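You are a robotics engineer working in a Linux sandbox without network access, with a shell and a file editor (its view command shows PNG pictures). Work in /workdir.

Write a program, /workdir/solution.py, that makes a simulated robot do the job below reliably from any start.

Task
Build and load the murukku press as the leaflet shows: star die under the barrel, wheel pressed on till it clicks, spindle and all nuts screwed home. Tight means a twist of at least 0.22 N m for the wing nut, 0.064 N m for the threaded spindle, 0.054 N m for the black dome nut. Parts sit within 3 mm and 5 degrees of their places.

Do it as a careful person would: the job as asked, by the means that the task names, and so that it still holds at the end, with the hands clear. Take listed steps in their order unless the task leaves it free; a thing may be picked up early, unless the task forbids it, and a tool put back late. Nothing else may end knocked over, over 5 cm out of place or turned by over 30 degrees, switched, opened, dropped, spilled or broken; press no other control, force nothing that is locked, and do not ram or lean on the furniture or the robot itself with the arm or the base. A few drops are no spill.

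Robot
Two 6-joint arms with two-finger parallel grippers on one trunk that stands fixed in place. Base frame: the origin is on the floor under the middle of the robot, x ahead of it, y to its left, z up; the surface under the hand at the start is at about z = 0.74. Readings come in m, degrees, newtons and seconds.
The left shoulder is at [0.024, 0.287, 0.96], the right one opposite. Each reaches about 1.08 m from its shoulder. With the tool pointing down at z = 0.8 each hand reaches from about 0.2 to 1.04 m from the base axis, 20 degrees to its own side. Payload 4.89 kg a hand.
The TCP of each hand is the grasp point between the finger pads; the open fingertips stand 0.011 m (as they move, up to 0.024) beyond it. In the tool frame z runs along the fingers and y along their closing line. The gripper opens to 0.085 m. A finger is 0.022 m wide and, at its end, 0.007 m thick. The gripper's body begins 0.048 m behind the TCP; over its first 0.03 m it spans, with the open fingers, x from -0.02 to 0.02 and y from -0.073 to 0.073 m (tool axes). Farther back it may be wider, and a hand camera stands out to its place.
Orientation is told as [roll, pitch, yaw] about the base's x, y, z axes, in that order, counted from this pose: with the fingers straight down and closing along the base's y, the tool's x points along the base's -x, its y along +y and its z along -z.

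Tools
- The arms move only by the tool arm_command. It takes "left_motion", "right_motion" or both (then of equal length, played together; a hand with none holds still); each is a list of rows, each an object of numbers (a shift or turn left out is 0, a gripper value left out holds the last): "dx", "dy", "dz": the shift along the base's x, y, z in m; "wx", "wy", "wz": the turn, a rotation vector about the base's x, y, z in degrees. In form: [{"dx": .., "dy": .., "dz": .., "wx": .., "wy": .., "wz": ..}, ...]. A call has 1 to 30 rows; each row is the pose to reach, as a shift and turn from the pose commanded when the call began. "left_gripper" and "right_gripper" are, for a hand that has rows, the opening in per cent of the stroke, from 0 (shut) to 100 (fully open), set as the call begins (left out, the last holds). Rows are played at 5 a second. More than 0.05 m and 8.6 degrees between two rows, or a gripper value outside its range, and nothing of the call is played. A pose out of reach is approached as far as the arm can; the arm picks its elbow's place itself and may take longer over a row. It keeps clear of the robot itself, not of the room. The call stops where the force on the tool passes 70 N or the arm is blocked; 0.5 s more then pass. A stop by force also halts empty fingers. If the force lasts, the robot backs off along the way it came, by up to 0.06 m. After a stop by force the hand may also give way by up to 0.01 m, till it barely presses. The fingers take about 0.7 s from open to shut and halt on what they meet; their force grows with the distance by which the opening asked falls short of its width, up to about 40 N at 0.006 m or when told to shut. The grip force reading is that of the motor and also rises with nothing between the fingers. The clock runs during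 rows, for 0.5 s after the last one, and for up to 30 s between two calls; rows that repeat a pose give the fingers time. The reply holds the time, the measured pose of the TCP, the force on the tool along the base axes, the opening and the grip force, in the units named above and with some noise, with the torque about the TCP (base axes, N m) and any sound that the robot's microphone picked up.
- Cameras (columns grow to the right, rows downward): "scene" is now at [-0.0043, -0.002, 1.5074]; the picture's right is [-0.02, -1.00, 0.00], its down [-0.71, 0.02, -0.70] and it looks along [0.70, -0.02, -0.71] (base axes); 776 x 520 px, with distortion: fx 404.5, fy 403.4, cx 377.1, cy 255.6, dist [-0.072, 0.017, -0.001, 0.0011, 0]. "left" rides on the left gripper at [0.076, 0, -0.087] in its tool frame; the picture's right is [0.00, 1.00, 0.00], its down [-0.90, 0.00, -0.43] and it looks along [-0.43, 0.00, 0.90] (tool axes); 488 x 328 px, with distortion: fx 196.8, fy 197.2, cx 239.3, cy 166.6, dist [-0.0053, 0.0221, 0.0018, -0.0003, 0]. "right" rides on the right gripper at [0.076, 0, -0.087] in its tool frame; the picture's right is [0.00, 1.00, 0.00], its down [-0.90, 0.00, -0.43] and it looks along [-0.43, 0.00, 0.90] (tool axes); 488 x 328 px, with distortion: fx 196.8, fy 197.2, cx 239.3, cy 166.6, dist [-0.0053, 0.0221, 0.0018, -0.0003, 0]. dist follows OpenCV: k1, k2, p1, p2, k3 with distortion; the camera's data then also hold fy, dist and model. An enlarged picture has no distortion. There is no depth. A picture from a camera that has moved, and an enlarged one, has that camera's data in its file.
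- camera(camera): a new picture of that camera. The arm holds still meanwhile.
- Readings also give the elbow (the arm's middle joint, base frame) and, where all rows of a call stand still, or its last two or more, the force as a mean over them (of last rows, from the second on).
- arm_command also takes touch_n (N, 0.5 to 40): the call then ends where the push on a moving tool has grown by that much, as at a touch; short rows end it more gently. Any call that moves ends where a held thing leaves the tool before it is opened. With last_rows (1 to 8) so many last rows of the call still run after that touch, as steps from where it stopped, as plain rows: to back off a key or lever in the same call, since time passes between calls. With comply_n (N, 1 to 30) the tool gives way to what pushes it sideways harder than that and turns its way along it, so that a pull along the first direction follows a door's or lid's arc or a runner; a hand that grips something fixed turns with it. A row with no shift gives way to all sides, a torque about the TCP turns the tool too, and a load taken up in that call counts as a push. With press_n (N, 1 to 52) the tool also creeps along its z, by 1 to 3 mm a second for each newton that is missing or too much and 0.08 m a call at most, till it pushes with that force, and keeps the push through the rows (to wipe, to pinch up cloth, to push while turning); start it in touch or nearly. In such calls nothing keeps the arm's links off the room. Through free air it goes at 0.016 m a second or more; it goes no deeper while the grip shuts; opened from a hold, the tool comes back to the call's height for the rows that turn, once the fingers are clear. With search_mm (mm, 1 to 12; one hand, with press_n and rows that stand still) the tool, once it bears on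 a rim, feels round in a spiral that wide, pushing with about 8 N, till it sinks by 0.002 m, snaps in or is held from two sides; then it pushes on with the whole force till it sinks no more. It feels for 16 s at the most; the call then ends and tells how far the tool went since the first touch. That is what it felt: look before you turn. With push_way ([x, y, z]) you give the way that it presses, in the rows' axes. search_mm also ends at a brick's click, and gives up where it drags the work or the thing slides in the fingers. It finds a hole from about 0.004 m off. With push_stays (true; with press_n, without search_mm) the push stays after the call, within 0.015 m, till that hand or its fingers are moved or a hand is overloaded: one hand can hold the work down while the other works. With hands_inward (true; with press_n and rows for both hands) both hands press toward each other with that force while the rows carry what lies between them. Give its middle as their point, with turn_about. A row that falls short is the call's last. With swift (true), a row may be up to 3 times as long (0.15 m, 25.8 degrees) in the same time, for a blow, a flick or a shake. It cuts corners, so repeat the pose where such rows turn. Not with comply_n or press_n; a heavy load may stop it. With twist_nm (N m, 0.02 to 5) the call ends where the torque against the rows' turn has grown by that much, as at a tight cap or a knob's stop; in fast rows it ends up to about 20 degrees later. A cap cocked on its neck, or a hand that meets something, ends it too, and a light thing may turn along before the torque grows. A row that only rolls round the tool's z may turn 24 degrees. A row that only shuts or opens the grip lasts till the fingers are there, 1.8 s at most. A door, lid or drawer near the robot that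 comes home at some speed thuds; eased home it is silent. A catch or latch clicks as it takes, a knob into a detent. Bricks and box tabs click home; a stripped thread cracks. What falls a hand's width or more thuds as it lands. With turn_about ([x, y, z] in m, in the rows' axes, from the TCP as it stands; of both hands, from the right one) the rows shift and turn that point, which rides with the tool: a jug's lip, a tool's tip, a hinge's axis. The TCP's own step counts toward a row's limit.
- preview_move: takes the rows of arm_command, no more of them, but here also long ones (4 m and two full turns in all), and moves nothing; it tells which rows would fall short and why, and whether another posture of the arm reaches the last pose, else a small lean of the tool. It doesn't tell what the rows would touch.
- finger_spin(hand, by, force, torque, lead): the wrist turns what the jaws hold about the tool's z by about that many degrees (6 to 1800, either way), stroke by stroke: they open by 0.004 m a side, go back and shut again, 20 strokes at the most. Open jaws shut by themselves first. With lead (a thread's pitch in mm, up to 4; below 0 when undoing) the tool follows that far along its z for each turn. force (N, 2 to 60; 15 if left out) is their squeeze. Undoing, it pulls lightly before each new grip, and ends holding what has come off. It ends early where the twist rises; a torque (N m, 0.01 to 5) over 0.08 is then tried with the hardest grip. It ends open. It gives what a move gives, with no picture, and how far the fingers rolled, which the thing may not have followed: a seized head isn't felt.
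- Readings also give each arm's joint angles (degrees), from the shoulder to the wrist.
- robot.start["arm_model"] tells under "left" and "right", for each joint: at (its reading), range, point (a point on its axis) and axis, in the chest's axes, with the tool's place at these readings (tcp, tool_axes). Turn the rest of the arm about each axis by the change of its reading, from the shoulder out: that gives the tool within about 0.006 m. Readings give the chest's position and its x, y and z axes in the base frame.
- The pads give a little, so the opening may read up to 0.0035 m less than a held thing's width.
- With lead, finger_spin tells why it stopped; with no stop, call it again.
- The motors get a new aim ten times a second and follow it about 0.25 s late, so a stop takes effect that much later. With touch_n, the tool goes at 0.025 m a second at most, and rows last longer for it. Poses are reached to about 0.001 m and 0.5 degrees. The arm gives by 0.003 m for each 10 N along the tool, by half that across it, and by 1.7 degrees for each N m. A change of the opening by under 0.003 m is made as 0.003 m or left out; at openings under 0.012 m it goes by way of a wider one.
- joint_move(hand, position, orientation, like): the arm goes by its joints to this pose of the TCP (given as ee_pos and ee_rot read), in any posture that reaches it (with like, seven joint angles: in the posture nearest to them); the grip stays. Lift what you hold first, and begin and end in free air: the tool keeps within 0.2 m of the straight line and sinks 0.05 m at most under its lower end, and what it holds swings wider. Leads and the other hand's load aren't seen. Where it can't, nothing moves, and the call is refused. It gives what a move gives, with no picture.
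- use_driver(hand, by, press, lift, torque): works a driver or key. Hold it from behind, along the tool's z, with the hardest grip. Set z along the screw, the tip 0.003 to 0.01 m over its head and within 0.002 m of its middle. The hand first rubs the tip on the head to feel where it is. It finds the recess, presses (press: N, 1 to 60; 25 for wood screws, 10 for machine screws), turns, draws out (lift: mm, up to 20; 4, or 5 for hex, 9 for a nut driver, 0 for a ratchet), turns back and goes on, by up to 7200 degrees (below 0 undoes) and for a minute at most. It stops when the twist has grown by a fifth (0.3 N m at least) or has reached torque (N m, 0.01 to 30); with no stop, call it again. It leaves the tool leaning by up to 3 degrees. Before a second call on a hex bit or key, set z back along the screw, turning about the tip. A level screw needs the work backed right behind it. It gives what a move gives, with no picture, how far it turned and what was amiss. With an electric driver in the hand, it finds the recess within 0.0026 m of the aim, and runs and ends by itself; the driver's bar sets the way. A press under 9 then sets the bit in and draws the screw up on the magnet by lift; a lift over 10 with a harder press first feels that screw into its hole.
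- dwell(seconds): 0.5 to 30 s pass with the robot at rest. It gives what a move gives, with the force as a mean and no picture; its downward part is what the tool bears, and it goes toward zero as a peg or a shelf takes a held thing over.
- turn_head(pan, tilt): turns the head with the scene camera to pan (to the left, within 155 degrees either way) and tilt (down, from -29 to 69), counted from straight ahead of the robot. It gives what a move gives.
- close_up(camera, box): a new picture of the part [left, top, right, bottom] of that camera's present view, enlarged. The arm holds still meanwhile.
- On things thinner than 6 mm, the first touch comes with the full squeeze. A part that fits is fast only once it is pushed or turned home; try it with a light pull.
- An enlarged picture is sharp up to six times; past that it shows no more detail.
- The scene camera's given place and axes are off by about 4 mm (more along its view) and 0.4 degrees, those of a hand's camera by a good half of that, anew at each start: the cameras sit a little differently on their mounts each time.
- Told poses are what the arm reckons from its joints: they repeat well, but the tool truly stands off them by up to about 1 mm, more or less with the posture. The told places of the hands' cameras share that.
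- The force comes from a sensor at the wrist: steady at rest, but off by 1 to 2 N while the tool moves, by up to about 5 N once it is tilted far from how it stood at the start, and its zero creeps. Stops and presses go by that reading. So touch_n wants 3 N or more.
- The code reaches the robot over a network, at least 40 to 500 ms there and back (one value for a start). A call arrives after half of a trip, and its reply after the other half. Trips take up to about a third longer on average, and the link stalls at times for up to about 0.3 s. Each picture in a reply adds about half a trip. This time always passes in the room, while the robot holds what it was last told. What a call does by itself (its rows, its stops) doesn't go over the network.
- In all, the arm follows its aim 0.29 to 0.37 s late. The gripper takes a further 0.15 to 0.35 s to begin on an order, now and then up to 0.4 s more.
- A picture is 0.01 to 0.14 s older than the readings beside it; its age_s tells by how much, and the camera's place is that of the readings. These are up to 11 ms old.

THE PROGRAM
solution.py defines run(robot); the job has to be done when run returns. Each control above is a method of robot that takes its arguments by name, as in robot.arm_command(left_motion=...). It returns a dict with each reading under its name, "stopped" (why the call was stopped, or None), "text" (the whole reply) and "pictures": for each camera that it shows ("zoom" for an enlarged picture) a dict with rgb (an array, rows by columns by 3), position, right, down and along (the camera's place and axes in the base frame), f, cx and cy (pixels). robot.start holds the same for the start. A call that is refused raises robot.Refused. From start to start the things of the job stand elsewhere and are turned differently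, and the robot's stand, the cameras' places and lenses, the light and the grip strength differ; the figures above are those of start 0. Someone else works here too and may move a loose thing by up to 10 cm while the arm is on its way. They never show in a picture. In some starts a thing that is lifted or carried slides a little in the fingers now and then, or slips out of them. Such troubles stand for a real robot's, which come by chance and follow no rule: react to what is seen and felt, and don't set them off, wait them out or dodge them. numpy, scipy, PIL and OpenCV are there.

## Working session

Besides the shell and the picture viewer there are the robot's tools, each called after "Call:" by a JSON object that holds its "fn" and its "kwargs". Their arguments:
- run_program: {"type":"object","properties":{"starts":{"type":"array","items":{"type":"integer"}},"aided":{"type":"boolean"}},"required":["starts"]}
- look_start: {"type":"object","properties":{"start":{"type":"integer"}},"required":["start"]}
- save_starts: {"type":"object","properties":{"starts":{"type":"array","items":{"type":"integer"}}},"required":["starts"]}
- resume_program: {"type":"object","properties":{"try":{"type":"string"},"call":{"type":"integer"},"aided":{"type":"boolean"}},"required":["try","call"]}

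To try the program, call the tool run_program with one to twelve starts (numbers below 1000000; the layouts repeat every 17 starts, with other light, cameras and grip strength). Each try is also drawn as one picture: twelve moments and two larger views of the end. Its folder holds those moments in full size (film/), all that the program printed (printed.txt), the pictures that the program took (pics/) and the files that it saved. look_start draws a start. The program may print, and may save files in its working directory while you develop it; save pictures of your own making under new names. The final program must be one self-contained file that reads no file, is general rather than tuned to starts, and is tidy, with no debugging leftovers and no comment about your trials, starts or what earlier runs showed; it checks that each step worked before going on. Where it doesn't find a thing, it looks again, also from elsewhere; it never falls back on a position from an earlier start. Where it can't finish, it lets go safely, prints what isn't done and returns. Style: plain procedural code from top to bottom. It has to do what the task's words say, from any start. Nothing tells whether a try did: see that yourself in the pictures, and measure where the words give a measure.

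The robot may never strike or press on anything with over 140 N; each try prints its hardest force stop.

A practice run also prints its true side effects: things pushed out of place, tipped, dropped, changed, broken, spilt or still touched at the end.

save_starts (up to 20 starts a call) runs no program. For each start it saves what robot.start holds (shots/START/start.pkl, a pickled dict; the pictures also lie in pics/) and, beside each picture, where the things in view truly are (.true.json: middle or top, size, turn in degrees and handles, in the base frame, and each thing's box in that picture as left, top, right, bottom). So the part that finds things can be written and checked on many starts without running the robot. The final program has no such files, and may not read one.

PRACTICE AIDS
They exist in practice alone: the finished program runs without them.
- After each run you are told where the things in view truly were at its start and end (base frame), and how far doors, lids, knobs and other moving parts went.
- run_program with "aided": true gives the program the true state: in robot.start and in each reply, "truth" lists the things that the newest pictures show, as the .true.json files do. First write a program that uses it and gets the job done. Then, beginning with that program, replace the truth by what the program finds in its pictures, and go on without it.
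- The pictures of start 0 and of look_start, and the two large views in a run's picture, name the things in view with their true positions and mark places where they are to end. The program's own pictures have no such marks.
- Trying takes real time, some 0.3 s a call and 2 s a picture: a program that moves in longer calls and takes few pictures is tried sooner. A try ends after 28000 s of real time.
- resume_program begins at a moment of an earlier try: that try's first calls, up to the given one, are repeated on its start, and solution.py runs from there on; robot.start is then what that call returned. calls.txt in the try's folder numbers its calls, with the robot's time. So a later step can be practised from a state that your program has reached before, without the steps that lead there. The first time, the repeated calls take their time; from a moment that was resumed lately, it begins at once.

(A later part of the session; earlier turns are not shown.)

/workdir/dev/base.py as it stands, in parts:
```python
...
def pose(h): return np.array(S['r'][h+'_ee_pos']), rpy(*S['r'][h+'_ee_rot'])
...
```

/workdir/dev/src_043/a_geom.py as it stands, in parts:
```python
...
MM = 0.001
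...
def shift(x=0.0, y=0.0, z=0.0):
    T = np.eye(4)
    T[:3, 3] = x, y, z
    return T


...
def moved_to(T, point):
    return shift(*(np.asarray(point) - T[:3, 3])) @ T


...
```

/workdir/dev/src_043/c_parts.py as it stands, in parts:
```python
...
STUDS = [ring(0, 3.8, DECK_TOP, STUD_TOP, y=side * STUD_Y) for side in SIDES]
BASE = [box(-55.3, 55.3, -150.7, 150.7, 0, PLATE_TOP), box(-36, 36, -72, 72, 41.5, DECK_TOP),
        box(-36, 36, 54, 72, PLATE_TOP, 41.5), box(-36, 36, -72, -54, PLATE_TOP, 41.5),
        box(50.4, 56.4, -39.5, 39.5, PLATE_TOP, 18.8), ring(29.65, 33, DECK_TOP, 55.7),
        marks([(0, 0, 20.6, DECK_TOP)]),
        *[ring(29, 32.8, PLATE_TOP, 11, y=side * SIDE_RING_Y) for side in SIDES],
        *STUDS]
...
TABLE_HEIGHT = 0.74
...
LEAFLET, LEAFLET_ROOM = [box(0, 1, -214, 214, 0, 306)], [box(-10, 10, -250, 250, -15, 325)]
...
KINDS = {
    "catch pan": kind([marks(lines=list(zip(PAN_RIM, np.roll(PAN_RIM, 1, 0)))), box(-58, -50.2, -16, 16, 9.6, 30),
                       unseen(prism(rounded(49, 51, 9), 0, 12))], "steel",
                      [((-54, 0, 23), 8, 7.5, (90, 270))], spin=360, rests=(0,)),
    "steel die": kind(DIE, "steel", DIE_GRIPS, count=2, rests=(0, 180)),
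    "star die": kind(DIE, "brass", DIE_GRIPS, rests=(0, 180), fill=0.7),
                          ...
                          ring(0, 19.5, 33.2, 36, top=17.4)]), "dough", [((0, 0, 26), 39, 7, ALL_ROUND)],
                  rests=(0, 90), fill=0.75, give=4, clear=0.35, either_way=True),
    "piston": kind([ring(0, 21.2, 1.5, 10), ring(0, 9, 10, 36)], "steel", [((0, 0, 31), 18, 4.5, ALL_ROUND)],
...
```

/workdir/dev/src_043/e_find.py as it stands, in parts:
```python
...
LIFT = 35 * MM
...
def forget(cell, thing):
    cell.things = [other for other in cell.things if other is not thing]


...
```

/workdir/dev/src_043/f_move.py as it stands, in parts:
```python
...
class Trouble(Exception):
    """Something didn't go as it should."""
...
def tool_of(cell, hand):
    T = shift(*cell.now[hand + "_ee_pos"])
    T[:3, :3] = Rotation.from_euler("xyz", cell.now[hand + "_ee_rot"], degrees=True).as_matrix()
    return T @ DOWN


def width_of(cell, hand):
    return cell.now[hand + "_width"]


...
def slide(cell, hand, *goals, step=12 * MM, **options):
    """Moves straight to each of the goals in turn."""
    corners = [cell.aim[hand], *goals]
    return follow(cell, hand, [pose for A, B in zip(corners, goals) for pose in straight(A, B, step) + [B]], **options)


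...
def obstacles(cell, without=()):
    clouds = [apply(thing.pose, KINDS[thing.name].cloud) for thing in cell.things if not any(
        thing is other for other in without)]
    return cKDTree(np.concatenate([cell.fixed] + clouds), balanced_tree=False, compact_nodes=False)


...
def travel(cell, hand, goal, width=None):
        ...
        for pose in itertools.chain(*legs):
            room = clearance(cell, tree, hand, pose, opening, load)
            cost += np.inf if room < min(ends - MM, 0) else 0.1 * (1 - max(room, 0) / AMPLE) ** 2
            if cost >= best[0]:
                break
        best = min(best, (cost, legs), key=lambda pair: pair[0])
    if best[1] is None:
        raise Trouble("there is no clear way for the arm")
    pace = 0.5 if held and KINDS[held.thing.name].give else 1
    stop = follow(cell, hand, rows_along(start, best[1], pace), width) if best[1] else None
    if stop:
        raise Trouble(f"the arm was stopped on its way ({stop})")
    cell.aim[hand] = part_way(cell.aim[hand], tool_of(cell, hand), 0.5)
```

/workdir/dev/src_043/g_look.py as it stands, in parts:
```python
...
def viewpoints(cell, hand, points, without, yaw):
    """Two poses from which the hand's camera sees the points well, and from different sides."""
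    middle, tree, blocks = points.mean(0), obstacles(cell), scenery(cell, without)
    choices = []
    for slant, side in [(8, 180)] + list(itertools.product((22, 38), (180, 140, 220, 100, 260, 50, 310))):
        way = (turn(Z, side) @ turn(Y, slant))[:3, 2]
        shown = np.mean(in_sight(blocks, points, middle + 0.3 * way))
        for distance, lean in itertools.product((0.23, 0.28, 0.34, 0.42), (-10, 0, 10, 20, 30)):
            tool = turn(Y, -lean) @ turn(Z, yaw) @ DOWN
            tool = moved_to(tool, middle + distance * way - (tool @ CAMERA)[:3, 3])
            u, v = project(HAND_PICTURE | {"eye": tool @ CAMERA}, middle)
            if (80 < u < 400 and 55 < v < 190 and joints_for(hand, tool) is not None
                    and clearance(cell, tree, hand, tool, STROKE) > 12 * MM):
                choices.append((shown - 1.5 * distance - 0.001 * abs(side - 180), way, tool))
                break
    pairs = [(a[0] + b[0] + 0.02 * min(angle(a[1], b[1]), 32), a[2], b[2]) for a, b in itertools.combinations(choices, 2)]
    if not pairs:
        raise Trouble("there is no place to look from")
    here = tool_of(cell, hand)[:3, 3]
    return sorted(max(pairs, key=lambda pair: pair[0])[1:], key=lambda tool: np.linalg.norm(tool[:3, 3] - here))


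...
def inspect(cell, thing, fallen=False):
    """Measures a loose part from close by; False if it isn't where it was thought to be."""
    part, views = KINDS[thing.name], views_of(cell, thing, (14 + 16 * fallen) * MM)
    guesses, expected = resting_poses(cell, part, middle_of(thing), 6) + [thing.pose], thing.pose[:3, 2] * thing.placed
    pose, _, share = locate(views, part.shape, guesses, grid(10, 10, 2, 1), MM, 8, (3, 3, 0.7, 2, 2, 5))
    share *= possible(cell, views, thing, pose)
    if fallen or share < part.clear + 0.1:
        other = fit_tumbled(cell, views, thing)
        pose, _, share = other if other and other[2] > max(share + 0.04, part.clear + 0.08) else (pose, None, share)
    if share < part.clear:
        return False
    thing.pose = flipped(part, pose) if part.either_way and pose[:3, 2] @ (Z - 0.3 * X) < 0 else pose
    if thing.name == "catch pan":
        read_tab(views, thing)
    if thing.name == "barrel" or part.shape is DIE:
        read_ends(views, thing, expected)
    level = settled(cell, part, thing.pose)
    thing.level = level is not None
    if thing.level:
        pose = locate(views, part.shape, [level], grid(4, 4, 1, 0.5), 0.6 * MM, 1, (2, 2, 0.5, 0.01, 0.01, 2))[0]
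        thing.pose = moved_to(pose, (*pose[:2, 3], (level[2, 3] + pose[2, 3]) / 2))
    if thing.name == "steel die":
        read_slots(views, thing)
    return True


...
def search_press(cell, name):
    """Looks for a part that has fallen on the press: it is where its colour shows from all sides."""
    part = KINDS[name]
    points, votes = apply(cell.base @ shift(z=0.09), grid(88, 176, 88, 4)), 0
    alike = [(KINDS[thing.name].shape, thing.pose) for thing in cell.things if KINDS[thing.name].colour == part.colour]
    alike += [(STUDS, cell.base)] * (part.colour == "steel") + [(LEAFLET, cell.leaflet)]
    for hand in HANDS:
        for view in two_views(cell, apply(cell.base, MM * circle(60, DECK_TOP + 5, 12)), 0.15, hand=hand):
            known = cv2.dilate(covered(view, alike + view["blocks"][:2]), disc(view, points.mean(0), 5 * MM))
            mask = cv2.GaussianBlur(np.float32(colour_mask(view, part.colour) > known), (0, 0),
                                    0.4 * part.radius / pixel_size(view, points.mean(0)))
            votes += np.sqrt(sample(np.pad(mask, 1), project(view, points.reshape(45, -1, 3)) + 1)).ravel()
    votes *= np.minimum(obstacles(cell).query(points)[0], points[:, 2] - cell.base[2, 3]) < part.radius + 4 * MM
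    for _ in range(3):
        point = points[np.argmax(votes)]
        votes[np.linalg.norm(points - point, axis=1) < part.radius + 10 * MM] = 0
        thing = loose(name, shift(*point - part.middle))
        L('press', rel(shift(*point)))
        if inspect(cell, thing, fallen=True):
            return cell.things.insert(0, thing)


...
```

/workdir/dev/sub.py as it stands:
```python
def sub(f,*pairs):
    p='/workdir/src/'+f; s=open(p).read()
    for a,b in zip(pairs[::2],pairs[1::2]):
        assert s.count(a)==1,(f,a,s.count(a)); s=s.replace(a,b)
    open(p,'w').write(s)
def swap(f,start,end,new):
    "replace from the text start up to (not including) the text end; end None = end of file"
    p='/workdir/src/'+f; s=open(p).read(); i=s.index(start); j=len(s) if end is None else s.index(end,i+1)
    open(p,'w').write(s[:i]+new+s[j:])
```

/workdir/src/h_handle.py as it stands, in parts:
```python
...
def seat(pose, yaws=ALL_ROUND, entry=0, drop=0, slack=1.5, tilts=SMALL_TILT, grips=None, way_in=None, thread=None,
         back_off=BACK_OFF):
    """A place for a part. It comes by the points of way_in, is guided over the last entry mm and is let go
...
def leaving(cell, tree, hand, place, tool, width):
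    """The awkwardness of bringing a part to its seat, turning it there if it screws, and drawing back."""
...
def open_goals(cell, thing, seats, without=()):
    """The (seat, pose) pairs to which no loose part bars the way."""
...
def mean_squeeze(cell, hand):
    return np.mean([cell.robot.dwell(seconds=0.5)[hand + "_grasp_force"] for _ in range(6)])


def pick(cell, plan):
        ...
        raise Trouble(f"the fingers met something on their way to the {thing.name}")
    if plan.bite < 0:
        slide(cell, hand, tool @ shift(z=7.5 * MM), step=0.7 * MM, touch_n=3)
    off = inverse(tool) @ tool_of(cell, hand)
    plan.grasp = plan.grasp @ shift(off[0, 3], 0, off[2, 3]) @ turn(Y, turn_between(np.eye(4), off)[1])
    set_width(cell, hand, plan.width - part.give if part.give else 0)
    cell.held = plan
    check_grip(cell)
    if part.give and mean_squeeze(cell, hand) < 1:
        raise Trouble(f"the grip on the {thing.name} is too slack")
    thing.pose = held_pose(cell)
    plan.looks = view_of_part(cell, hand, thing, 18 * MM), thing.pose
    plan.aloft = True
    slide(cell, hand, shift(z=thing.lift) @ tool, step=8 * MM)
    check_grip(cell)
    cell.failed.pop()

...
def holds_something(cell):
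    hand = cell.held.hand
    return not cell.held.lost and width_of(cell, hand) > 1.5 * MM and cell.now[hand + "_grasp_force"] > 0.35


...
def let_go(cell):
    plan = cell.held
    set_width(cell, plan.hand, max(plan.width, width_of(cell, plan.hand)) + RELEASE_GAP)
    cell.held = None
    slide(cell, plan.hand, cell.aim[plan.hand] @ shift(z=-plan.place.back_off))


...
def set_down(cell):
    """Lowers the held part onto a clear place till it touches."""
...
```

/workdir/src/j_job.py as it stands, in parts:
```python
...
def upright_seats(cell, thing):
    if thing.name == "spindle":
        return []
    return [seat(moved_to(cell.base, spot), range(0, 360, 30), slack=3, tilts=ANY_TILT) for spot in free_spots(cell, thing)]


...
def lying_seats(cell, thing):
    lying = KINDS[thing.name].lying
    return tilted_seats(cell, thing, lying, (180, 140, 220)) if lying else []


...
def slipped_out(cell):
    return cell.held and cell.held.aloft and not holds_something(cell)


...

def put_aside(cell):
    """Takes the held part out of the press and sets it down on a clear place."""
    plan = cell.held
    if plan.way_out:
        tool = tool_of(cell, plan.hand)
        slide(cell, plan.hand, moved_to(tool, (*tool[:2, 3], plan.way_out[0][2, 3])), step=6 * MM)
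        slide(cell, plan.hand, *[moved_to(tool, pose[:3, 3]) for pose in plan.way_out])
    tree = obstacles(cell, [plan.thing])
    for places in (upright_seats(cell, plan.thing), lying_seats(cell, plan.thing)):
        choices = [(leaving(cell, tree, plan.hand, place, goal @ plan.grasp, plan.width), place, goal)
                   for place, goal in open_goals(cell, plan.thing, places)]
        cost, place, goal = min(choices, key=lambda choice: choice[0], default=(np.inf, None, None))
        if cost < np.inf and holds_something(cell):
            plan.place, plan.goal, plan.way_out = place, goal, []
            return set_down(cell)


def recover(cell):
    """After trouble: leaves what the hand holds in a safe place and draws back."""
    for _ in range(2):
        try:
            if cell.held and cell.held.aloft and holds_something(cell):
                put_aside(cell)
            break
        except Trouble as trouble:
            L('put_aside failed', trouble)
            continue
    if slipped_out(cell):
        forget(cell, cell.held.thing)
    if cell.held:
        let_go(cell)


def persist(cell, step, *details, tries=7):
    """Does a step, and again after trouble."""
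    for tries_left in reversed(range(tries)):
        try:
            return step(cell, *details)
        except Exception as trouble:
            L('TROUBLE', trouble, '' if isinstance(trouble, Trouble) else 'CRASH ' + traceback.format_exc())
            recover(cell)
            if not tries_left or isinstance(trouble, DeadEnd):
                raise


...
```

```bash
cd /workdir && ls runs/044_start38/state* | tail -12; W=150 dev/lg 044_start38 '===== bridge' | grep -v fit_tumbled | head -50
```

```text
runs/044_start38/state_0040_ready.pkl
runs/044_start38/state_0091_catchpan.pkl
runs/044_start38/state_0111_steeldie.pkl
runs/044_start38/state_0132_steeldie.pkl
runs/044_start38/state_0205_stardie.pkl
runs/044_start38/state_0226_barrel.pkl
runs/044_start38/state_0264_dough.pkl
runs/044_start38/state_0300_piston.pkl
runs/044_start38/state_0322_sleeve.pkl
runs/044_start38/state_0370_sleeve.pkl
[370|1006s] ===== bridge
[375|1018s] locate inspect bridge [-39.8 294.8 10.1] tilt 0.6 dir -178 yaw -0 share 0.86 moved 10.0mm 0.7deg 3.1s
[375|1018s] plan left 0.75 [-40.1 299.8 35.8] tilt 165.0 dir -88 yaw 90 -> [ 0. 5. 161.7] tilt 165.0 dir -90 yaw 90
[377|1027s] locate pick bridge [-40.2 295.2 10.1] tilt 0.6 dir -178 yaw -0 share 0.87 moved 0.6mm 0.0deg 0.2s
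[378|1027s] > arm l 12 {'touch_n': 5} [-40.3 300.1 35.4] [ 0.6 -15.1 -90.4] F [-1.4 -0.6 0.6] T [ 0.12 -0.16 0.05] w 43.7 0.0 
[379|1031s] > arm l 1 {'gripper': 0.0} [-40.3 300.2 35.5] [ 0.6 -15.1 -90.4] F [-0.9 0.2 0.5] T [ 0.06 -0.1 0.04] w 30.0 28.9 
[383|1040s] slid 2.4 0.82 0.56
[383|1040s] TROUBLE the bridge has slid in the fingers 
[384|1040s] > arm l 1 {'gripper': 43.08} [ -0.4 4.9 220. ] [ 0.4 -15.1 -90.3] F [-1.8 -0.9 1. ] T [ 0.18 -0.2 0.05] w 36.7 0.0 
[389|1052s] locate inspect bridge [-10.4 0.1 24. ] tilt 179.9 dir 174 yaw -0 share 0.77 moved 26.0mm 180.0deg 3.6s
[406|1138s] locate inspect bridge [ 86.4 -20.8 21.8] tilt 179.7 dir -130 yaw -0 share 0.26 moved 23.7mm 179.7deg 4.6s
[416|1198s] press [ 4. -60. 66.] tilt 0.1 dir -6 yaw -0
[420|1204s] locate inspect bridge [ -1.4 -63.1 -2. ] tilt 0.3 dir -61 yaw 17 share 0.30 moved 6.4mm 0.2deg 4.9s
[420|1204s] press [ 4. 56. 70.] tilt 0.1 dir -6 yaw -0
[424|1240s] locate inspect bridge [ 6.1 66.6 21. ] tilt 179.8 dir 152 yaw 174 share 0.37 moved 23.7mm 179.8deg 4.0s
[424|1240s] press [16. -8. 2.] tilt 0.1 dir -6 yaw -0
[428|1276s] locate inspect bridge [21.9 3.1 73.9] tilt 90.3 dir -126 yaw -36 share 0.30 moved 75.0mm 90.4deg 2.6s
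[466|1431s] locate inspect bridge [141.5 -9.2 60.1] tilt 113.8 dir -0 yaw 90 share 0.12 moved 73.5mm 113.7deg 4.9s
[470|1466s] locate inspect bridge [188.2 10.8 8.6] tilt 179.8 dir -168 yaw 91 share 0.07 moved 21.2mm 179.9deg 2.8s
[470|1466s] TROUBLE there is no place to look from 
[470|1466s] TROUBLE there is no place to look from 
[470|1466s] TROUBLE there is no place to look from 
[470|1466s] TROUBLE there is no place to look from 
[470|1466s] TROUBLE there is no place to look from 
[470|1466s] TROUBLE there is no place to look from 
```

```bash
cd /workdir && cp -r src dev/src_047 && cat > /tmp/e.py <<'E'
exec(open('/workdir/dev/sub.py').read())
sub('c_parts.py','give=4, clear=0.35','give=2.7, clear=0.35')
sub('f_move.py','pace = 0.5 if held and KINDS[held.thing.name].give else 1','pace = 0.35 if held and KINDS[held.thing.name].give else 1')
sub('h_handle.py','mean_squeeze(cell, hand) < 1:','mean_squeeze(cell, hand) < 0.8:',
 '''    return not cell.held.lost and width_of(cell, hand) > 1.5 * MM and cell.now[hand + "_grasp_force"] > 0.35
''','''    return (not cell.held.lost and width_of(cell, hand) > 1.5 * MM
            and (cell.now[hand + "_grasp_force"] > 0.9 or mean_squeeze(cell, hand) > 0.4))
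''')
swap('j_job.py','def put_aside(cell):','def persist(','''def put_aside(cell):
    """Takes the held part out of the press and sets it down on a clear place, or else where it came from."""
    plan, thing = cell.held, cell.held.thing
    if plan.way_out:
        tool = tool_of(cell, plan.hand)
        slide(cell, plan.hand, moved_to(tool, (*tool[:2, 3], plan.way_out[0][2, 3])), step=6 * MM)
        slide(cell, plan.hand, *[moved_to(tool, pose[:3, 3]) for pose in plan.way_out])
    tree, origin = obstacles(cell, [thing]), seat(plan.looks[1], entry=(thing.lift - LIFT) / MM)
    choices = [(leaving(cell, tree, plan.hand, place, shift(z=2 * MM) @ goal @ plan.grasp, plan.width) + 10 * rank, place, goal)
               for rank, places in enumerate((upright_seats(cell, thing), lying_seats(cell, thing)))
               for place, goal in open_goals(cell, thing, places)]
    _, plan.place, plan.goal = min(choices + [(100, origin, origin.pose)], key=lambda choice: choice[0])
    plan.way_out = []
    if holds_something(cell):
        set_down(cell)


def ease_down(cell):
    """Lowers the held part straight down till it touches something."""
    tool = tool_of(cell, cell.held.hand)
    slide(cell, cell.held.hand, moved_to(tool, (*tool[:2, 3], TABLE_HEIGHT)), step=4 * MM, touch_n=5)


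def recover(cell):
    """After trouble: leaves what the hand holds in a safe place and draws back."""
    for way in (put_aside, put_aside, ease_down):
        if cell.held and cell.held.aloft and holds_something(cell):
            with suppress(Trouble):
                way(cell)
    if slipped_out(cell):
        forget(cell, cell.held.thing)
    if cell.held:
        let_go(cell)


''')
sub('g_look.py','''    if not pairs:
        raise Trouble("there is no place to look from")
    here = tool_of(cell, hand)[:3, 3]
    return sorted(max(pairs, key=lambda pair: pair[0])[1:], key=lambda tool: np.linalg.norm(tool[:3, 3] - here))
''','''    best, here = max(pairs, key=lambda pair: pair[0], default=())[1:], tool_of(cell, hand)[:3, 3]
    return sorted(best, key=lambda tool: np.linalg.norm(tool[:3, 3] - here))
''','''"""Two poses from which the hand's camera sees the points well, and from different sides."""''','''"""Two poses from which the hand's camera sees the points well, and from different sides; none if they are out of reach."""''',
'''(14 + 16 * fallen) * MM)
''','''(14 + 16 * fallen) * MM)
    if not views:
        return False
''',
'''    alike += [(STUDS, cell.base)] * (part.colour == "steel") + [(LEAFLET, cell.leaflet)]
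''','''    alike += [({"steel": STUDS, "green": BASE}.get(part.colour, []), cell.base), (LEAFLET, cell.leaflet)]
''')
E
python3 /tmp/e.py; head -30 src/a_geom.py; cat src/i_screw.py; cat dev/m1.py
```

```text
import itertools
from types import SimpleNamespace

import cv2
import numpy as np
from numpy.linalg import inv as inverse
from scipy.spatial import ConvexHull, cKDTree
from scipy.spatial.transform import Rotation

# ---------------------------------------------------------------- frames

MM = 0.001
X, Y, Z = np.eye(3)
HANDS = ("left", "right")
DOWN = np.diag([-1.0, 1.0, -1.0, 1.0])
MIRROR = np.diag([1.0, -1.0, 1.0, 1.0])


def shift(x=0.0, y=0.0, z=0.0):
    T = np.eye(4)
    T[:3, 3] = x, y, z
    return T


def turn(axis, degrees=1.0):
    T = np.eye(4)
    T[:3, :3] = cv2.Rodrigues(np.radians(degrees) * np.asarray(axis, float))[0]
    return T


# ---------------------------------------------------------------- screwing and pressing

def thread(pitch, torque, opening, winged=False, turns=6):
    """A thread of this pitch (mm), to be done up till the twist has grown by torque;
    between strokes the fingers open to opening (mm)."""
    return SimpleNamespace(pitch=pitch * MM, length=turns * pitch * MM, degrees=360 * turns, torque=torque,
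                           opening=opening * MM, winged=winged)


def free_turn(plan, way):
    """How far the arm can turn the part from its goal, anticlockwise for way 1 and clockwise for -1."""
    goal = shift(*plan.place.way_in[-1]) @ plan.goal
    blocked = (a for a in range(5, 360, 5) if joints_for(plan.hand, goal @ turn(Z, way * a) @ plan.grasp) is None)
    return max(next(blocked, 360) - 10, 0)


def stroke(cell, screw, end, width=None, step=22, pause=0, **options):
    """Turns the hand about the screw's axis till it stands at end (degrees clockwise). With the fingers
    shut it follows the thread down, and the turn is counted. Gives the reason for a stop."""
    plan, idle = cell.held, bool(width)
    step = step if angle(plan.grasp[:3, 2], -Z) < 1 else min(step, 8)

    def tool_at(degrees):
        turned = screw.turned + (0 if idle else degrees - screw.at)
        return screw.axis @ turn(Z, -degrees) @ shift(z=-min(screw.pitch * turned / 360, screw.length)) @ plan.grasp

    poses = [tool_at(degrees) for degrees in np.linspace(screw.at, end, int(abs(end - screw.at) / step) + 2)]
    stop = follow(cell, plan.hand, [cell.aim[plan.hand]] * (width is not None) + poses + poses[-1:] * pause, width, **options)
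    tool = tool_of(cell, plan.hand)
    reached = wrap(heading(tool_at(0)[:3, 1]) - heading(tool[:3, 1]) - 170) + 170
    if idle and stop:
        raise Trouble(f"the hand was stopped while turning back ({stop})")
    if not idle:
        if not holds_something(cell):
            raise Trouble(f"the fingers don't hold the {plan.thing.name}")
        screw.axis = shift(*0.5 * (tool - tool_at(reached))[:2, 3]) @ screw.axis
        screw.turned += reached - screw.at
        L('stroke', f'{reached:.0f} {screw.turned:.0f}', rel(tool @ inverse(plan.grasp)), stop and stop[:20], cell.now[plan.hand+'_torque'])
    screw.at = reached
    return stop


def has_taken(cell):
    """A light pull tells whether the thread holds the part."""
    hand = cell.held.hand
    slack, pulls = tool_of(cell, hand), []
    for rise in (0.8, 3.3):
        play(cell, hand, [shift(z=rise * MM) @ slack] * 4)
        pulls.append(-cell.now[hand + "_force"][2])
    L('pull', pulls)
    play(cell, hand, [slack] * 2)
    return pulls[1] - pulls[0] > 2.5


def start_thread(cell):
    """Sets the held part on its thread and turns it under a light push till the thread takes it."""
    plan = cell.held
    plan.goal = plan.goal @ turn(Z, free_turn(plan, 1))
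    for _ in range(3):
        goal = bring(cell)
        lower(cell, goal)
        axis = moved_to(goal, (*held_pose(cell)[:2, 3], goal[2, 3]))
        screw = SimpleNamespace(**vars(plan.place.thread), axis=axis, at=0, turned=0)
        stroke(cell, screw, min(free_turn(plan, -1), 180), step=8, twist_nm=0.25, press_n=5, push_way=[0, 0, -1])
        if has_taken(cell):
            return screw
        stroke(cell, screw, 0)
        slide(cell, plan.hand, shift(*plan.place.way_in[-1]) @ goal @ plan.grasp, step=5 * MM)
    raise Trouble(f"the thread doesn't take the {plan.thing.name}")


def take_anew(cell, screw):
    """Lets go of a part that stands in its thread and takes it again, if the arm can do so more upright."""
    thing = cell.held.thing
    plan = plan_move(cell, thing, [seat(screw.axis, [0], way_in=[(0, 0, 0)], thread=screw, back_off=SHORT_BACK_OFF)])
    if plan and angle(plan.grasp[:3, 2], -Z) < angle(cell.held.grasp[:3, 2], -Z) - 4:
        let_go(cell)
        plan.goal = screw.axis = screw.axis @ turn(Z, free_turn(plan, 1))
        tool = screw.axis @ shift(z=-screw.pitch * screw.turned / 360) @ plan.grasp
        travel(cell, plan.hand, tool @ shift(z=-SHORT_BACK_OFF), screw.opening)
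        slide(cell, plan.hand, tool, step=5 * MM)
        cell.held, screw.at = plan, 0


def twist_at(cell, screw, end, width=None):
    """Turns the hand to end and reads the twist there."""
    stroke(cell, screw, end, width, step=22 if width else 10, pause=3)
    return cell.now[cell.held.hand + "_torque"] @ screw.axis[:3, 2]


def turn_home(cell, screw):
    """Turns the part in quick strokes till it is nearly home, then step by step till the twist is well over the one
    that is wanted. On a round part the pads slide before the twist gets too great."""
    span, near = free_turn(cell.held, -1), screw.degrees - 30
    lap, guard = (180, {"twist_nm": 0.2}) if screw.winged else (span, {})
    while screw.turned < near - 5:
        if screw.at > lap - 2:
            stroke(cell, screw, screw.at - lap, screw.opening)
        if stroke(cell, screw, min(lap, screw.at + near - screw.turned), 0, **guard):
            break
    while screw.turned < screw.degrees + 720:
        zero, twists = twist_at(cell, screw, screw.at % 180 if screw.winged else 0, screw.opening), [0, 0]
        set_width(cell, cell.held.hand, 0)
        while screw.at < span - 20:
            step = 20 if not screw.winged else 10 if twists[-1] < 0.07 else 4
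            twists.append(twist_at(cell, screw, screw.at + step) - zero)
            L('twist', f'{screw.turned:.0f} {twists[-1]:.2f}')
            if (twists[-1] if screw.winged else np.median(twists[-3:])) > screw.torque:
                if screw.turned < screw.degrees - 270:
                    raise Trouble(f"the {cell.held.thing.name} has stuck before it is home")
                return
    raise Trouble(f"the {cell.held.thing.name} doesn't get tight")


def screw_in(cell):
    thing, screw = cell.held.thing, start_thread(cell)
    thing.pose, thing.lift, cell.held.aloft = screw.axis, 0, False
    try:
        if not screw.winged:
            take_anew(cell, screw)
        turn_home(cell, screw)
    except Trouble as trouble:
        raise DeadEnd(trouble)
    thing.pose = screw.axis @ turn(Z, -screw.at) @ shift(z=-screw.length)
    let_go(cell)


def clicked(cell):
    return "snap" in cell.heard or "click" in cell.heard


def press_on(cell, plan):
    """The fingertips press on the wheel's hub, astride the spindle's end, till it clicks."""
    hand, gap, tool = plan.hand, 13 * MM, moved_to(plan.goal @ plan.grasp, (0, 0, 0))
    tips = apply(tool, np.concatenate([apply(frame, FINGER_POINTS) for frame in finger_frames(gap)]))
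    lowest = tips[tips[:, 2] < tips[:, 2].min() + 0.5 * MM].mean(0)
    tool = moved_to(tool, apply(plan.thing.pose, (0, 0, 18 * MM)) - lowest)
    slide(cell, hand, shift(z=15 * MM) @ tool, width=gap)
    cell.heard = ""
    slide(cell, hand, shift(z=-3 * MM) @ tool, step=3 * MM, touch_n=4)
    for force in (22, 30, 38):
        if not clicked(cell):
            play(cell, hand, [cell.aim[hand]] * 8, press_n=force, push_way=[0, 0, -1])
    slide(cell, hand, shift(z=20 * MM) @ tool)
    if not clicked(cell):
        raise Trouble("the wheel doesn't click")
def dev_main(cell):
    vars(cell).setdefault("failed",[])
    if not STATE:
        persist(cell, get_ready, tries=2); save('ready')
        for t in cell.things: L('seen',t.name,rel(t.pose))
    done=sum(t.fitted for t in cell.things)
    try:
        for name in STEPS[done:]:
            L('=====',name)
            persist(cell, fit, name); save(name.replace(' ',''))
        print('DONE')
    except Trouble as t:
        print('STOP',name,t)
    park(cell)
```

```bash
cd /workdir && cat > /tmp/e.py <<'E'
exec(open('/workdir/dev/sub.py').read())
sub('a_geom.py','import itertools\n','import itertools\nfrom contextlib import suppress\n')
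E
python3 /tmp/e.py; cat dev/build.py; python3 dev/build.py dev/m1.py runs/044_start38/state_0370_sleeve.pkl
```

```text
"build.py [main.py [state.pkl]] [keep]: with no arguments the final program"
import sys,glob,base64,zlib,re
a=[x for x in sys.argv[1:] if x!='keep']
s=''.join(open(f).read() for f in sorted(glob.glob('/workdir/src/*.py'))).rstrip()+'\n'
if a:
    st=base64.b64encode(zlib.compress(open(a[1],'rb').read())).decode() if len(a)>1 else ''
    first=int(re.search(r'state_(\d+)',a[1]).group(1)) if st else 0
    s+=f'\nKEEP={"keep" in sys.argv}\nSTATE="{st}"\nFIRST={first}\n'+open('/workdir/dev/hooks.py').read()+open(a[0]).read()
else: s=re.sub(r'(?m)^ *L\(.*\n','',s)
compile(s,'s','exec'); open('/workdir/solution.py','w').write(s); print(len(s.split('\n')),'lines')
2088 lines
```

Call:
{"fn": "resume_program", "kwargs": {"try": "044_start38", "call": 370}}

```text
start 38: the program ran to its end; ended at 2347 s after 432 calls; force stops 0; side effects: none; picture: runs/048_start38/film.png
truly, at the start (base frame, m): catch pan middle [0.719, 0.428, 0.767], turned -81.0 degrees; brass star die middle [0.922, 0.29, 0.758], turned 3.0 degrees; spare steel die middle [0.729, 0.138, 0.758], turned 18.0 degrees; spare steel die middle [0.655, -0.194, 0.758], turned -131.0 degrees; brass barrel middle [0.864, 0.419, 0.783], turned 50.0 degrees; dough log middle [0.726, 0.047, 0.77], turned -68.0 degrees; piston middle [0.984, 0.005, 0.764], turned -25.0 degrees; green bridge bar middle [0.815, 0.295, 0.773], turned -90.0 degrees; pillar sleeve middle [0.915, -0.21, 0.794], turned -90.0 degrees; thick washer middle [0.835, -0.21, 0.763], turned -90.0 degrees; pillar sleeve middle [0.915, -0.265, 0.794], turned -90.0 degrees; thick washer middle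 [0.835, -0.265, 0.763], turned -90.0 degrees; wing nut middle [0.665, 0.053, 0.76], turned -152.0 degrees; wing nut middle [0.677, -0.046, 0.76], turned 133.0 degrees; threaded spindle middle [0.743, -0.191, 0.765], turned 138.0 degrees; red hand wheel middle [0.757, -0.332, 0.761], turned 147.0 degrees
truly, at the end (base frame, m): catch pan middle [0.852, -0.001, 0.775], turned -90.0 degrees; brass star die middle [0.856, 0.0, 0.81], turned -176.0 degrees; spare steel die middle [0.855, 0.116, 0.766], turned 89.0 degrees; spare steel die middle [0.856, -0.117, 0.766], turned -137.0 degrees; brass barrel middle [0.856, 0.0, 0.838], turned 50.0 degrees; dough log middle [0.856, 0.001, 0.825], turned -78.0 degrees; piston middle [0.856, 0.0, 0.861], turned -21.0 degrees; green bridge bar middle [0.856, 0.0, 0.899], turned -90.0 degrees; pillar sleeve middle [0.856, 0.057, 0.846], turned -89.0 degrees; thick washer middle [0.856, 0.058, 0.901], turned -82.0 degrees; pillar sleeve middle [0.855, -0.059, 0.846], turned -93.0 degrees; thick washer middle [0.855, -0.059, 0.901], turned -99.0 degrees; wing nut middle [0.855, 0.057, 0.912], turned -60.0 degrees; wing nut middle [0.855, -0.059, 0.912], turned 152.0 degrees; threaded spindle middle [0.856, 0.0, 0.928], turned -89.0 degrees; red hand wheel middle [0.856, 0.0, 0.961], turned 151.0 degrees
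DONE
```

```bash
cd /workdir && grep -E '=====|TROUBLE|press |setdown|slid ' runs/048_start38/log.txt | cut -c1-150 | head -60; python3 dev/build.py dev/m1.py
```

```text
[370|1006s] ===== bridge
[383|1040s] slid 2.4 0.81 0.54
[383|1040s] TROUBLE the bridge has slid in the fingers 
[402|1092s] slid 0.6 0.65 0.65
[408|1110s] TROUBLE the bridge doesn't go in 
[429|1165s] slid 0.0 0.83 0.83
[438|1183s] ===== washer
[452|1221s] slid 0.0 0.73 0.73
[460|1236s] ===== washer
[473|1261s] slid 0.0 0.70 0.70
[481|1276s] ===== wing nut
[485|1283s] setdown plan wing nut left 3.85 [-199.2   71.2   21.9] tilt 119.4 dir -62 yaw -62 -> [-151.3  143.5   30.1] tilt 150.0 dir 30 yaw -150 par
[493|1315s] TROUBLE the arm was stopped on its way (stopped in row 21 (left hand): the held thing left the tool; the commanded pose is now the measure
[522|1395s] slid 0.0 0.77 0.77
[572|1540s] ===== wing nut
[576|1548s] setdown plan wing nut left 5.47 [-168.3  -40.9   26.8] tilt 150.9 dir -148 yaw 33 -> [-175.7  -28.9   21.6] tilt 120.0 dir -120 yaw -120 p
[601|1622s] slid 0.0 0.76 0.76
[649|1763s] ===== spindle
[653|1769s] setdown plan spindle left 2.96 [-134.3 -174.5   30.8] tilt 135.6 dir -38 yaw 142 -> [-188.4  -89.5   32.1] tilt 147.1 dir -40 yaw 140 part
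[677|1847s] slid 1.2 0.34 0.32
[724|2053s] ===== wheel
[736|2084s] slid 0.0 0.80 0.80
[746|2105s] ===== dome nut
[758|2135s] slid 0.9 0.59 0.26
2088 lines
```

```bash
cd /workdir && W=170 dev/lg 048_start38 | awk -F'[][|]' '$2>=383 && $2<=412' | grep -v fit_tumbled | head -40; nproc
```

```text
[383|1040s] slid 2.4 0.81 0.54
[383|1040s] TROUBLE the bridge has slid in the fingers 
[385|1046s] > arm l 11 {'touch_n': 4} [-145.3 195.4 28.8] [ 0.1 -15.3 0.1] F [-0.8 -0.3 -0.5] T [ 0.02 -0.14 -0.02] w 30.0 29.1 stopped in row 11 (left hand): TOUCH
[386|1049s] > arm l 3 {'touch_n': 4} [-145.3 195.4 28.8] [ 0.1 -15.4 0.1] F [-1.4 -0.5 0.1] T [ 0.06 -0.16 0.02] w 30.0 28.6 stopped in row 3 (left hand): TOUCH
[387|1051s] > arm l 3 {'touch_n': 4} [-145.4 195.4 28.8] [ 0.1 -15.4 0.1] F [-2. -0.8 1.5] T [ 0.13 -0.21 0.03] w 30.0 28.6 stopped in row 3 (left hand): TOUCH
[388|1052s] > arm l 1 {'gripper': 43.08} [-145.4 195.4 28.8] [ 0.1 -15.4 0.1] F [-0.8 -0.6 0.4] T [ 0.07 -0.09 0. ] w 36.7 0.0 
[393|1061s] locate inspect bridge [-139.5 195.5 0.4] tilt 0.1 dir 5 yaw 90 share 0.88 moved 0.7mm 0.0deg 2.7s
[393|1061s] locate inspect bridge [-139.5 195.5 0.4] tilt 0.1 dir -6 yaw 90 share 0.88 moved 0.1mm 0.0deg 0.1s
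[393|1061s] plan right 1.00 [-140.4 192. 38.6] tilt 170.0 dir 76 yaw -105 -> [ -3.5 0.9 174.3] tilt 170.0 dir -15 yaw 165
[396|1078s] locate pick bridge [-137.5 196.3 0.4] tilt 0.1 dir -15 yaw 90 share 0.80 moved 2.1mm 0.0deg 0.1s
[397|1078s] > arm r 12 {'touch_n': 5} [-138.3 193. 38.3] [ 0. -9.9 75.5] F [-0.3 0.2 0.6] T [-0.01 -0.04 0. ] w 40.3 0.1 
[398|1082s] > arm r 1 {'gripper': 0.0} [-138.5 193.1 38.4] [ 0.1 -9.9 75.4] F [-1.1 -0.1 0.4] T [ 0.09 -0.09 -0.01] w 26.0 29.0 
[402|1092s] slid 0.6 0.65 0.65
[402|1092s] base off [-0.33 0.31 -0.04]
[403|1092s] > arm r 7 {'touch_n': 12} [ -3.5 0.6 206. ] [ 0.2 -10.1 -15.1] F [-0.1 -0.3 -1.5] T [ 0.06 -0.01 -0.01] w 26.0 29.6 
[404|1096s] > arm r 6 {'touch_n': 4} [ -3.3 1.5 193.2] [ 0.3 -10.3 -15.4] F [ 0.1 -0.4 -1.3] T [0.07 0.02 0.02] w 26.0 28.6 stopped in row 6 (right hand): TOUCH
[405|1098s] > arm r 2 {'touch_n': 4} [ -3.4 1.6 190.7] [ 0.3 -10.3 -15.4] F [ 0.1 -0.4 -1.3] T [0.08 0.03 0.01] w 26.0 28.7 
[406|1099s] > arm r 6 {'touch_n': 8} [ -3.1 1.5 177.9] [ 0.7 -10.5 -15.9] F [-0.2 -0.1 1.6] T [ 0.04 -0.03 0.03] w 25.6 29.3 stopped in row 6 (right hand): TOUCH
[407|1102s] > arm r 3 {'press_n': 8, 'search_mm': 5, 'push_way': [0, 0, -1]} [ -1.9 2.3 177.5] [ 0.2 -10.4 -18.5] F [-0.2 -1.1 1.1] T [-0.02 -0.03 -0.03] w 25.6 29.0 the 
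[408|1109s] > arm r 3 {'touch_n': 10} [ -1.9 2.1 177.5] [ 0.3 -10.6 -18.5] F [-1.1 -1.4 8.3] T [ 0.01 -0.01 -0.02] w 25.6 28.7 
[408|1110s] TROUBLE the bridge doesn't go in 
[412|1120s] > arm r 11 {'touch_n': 4} [-142.1 192.9 41.5] [-0.1 -9.9 45. ] F [-1.2 -0.5 1.7] T [0.08 0.04 0.04] w 25.6 29.1 stopped in row 11 (right hand): TOUCH
2
```

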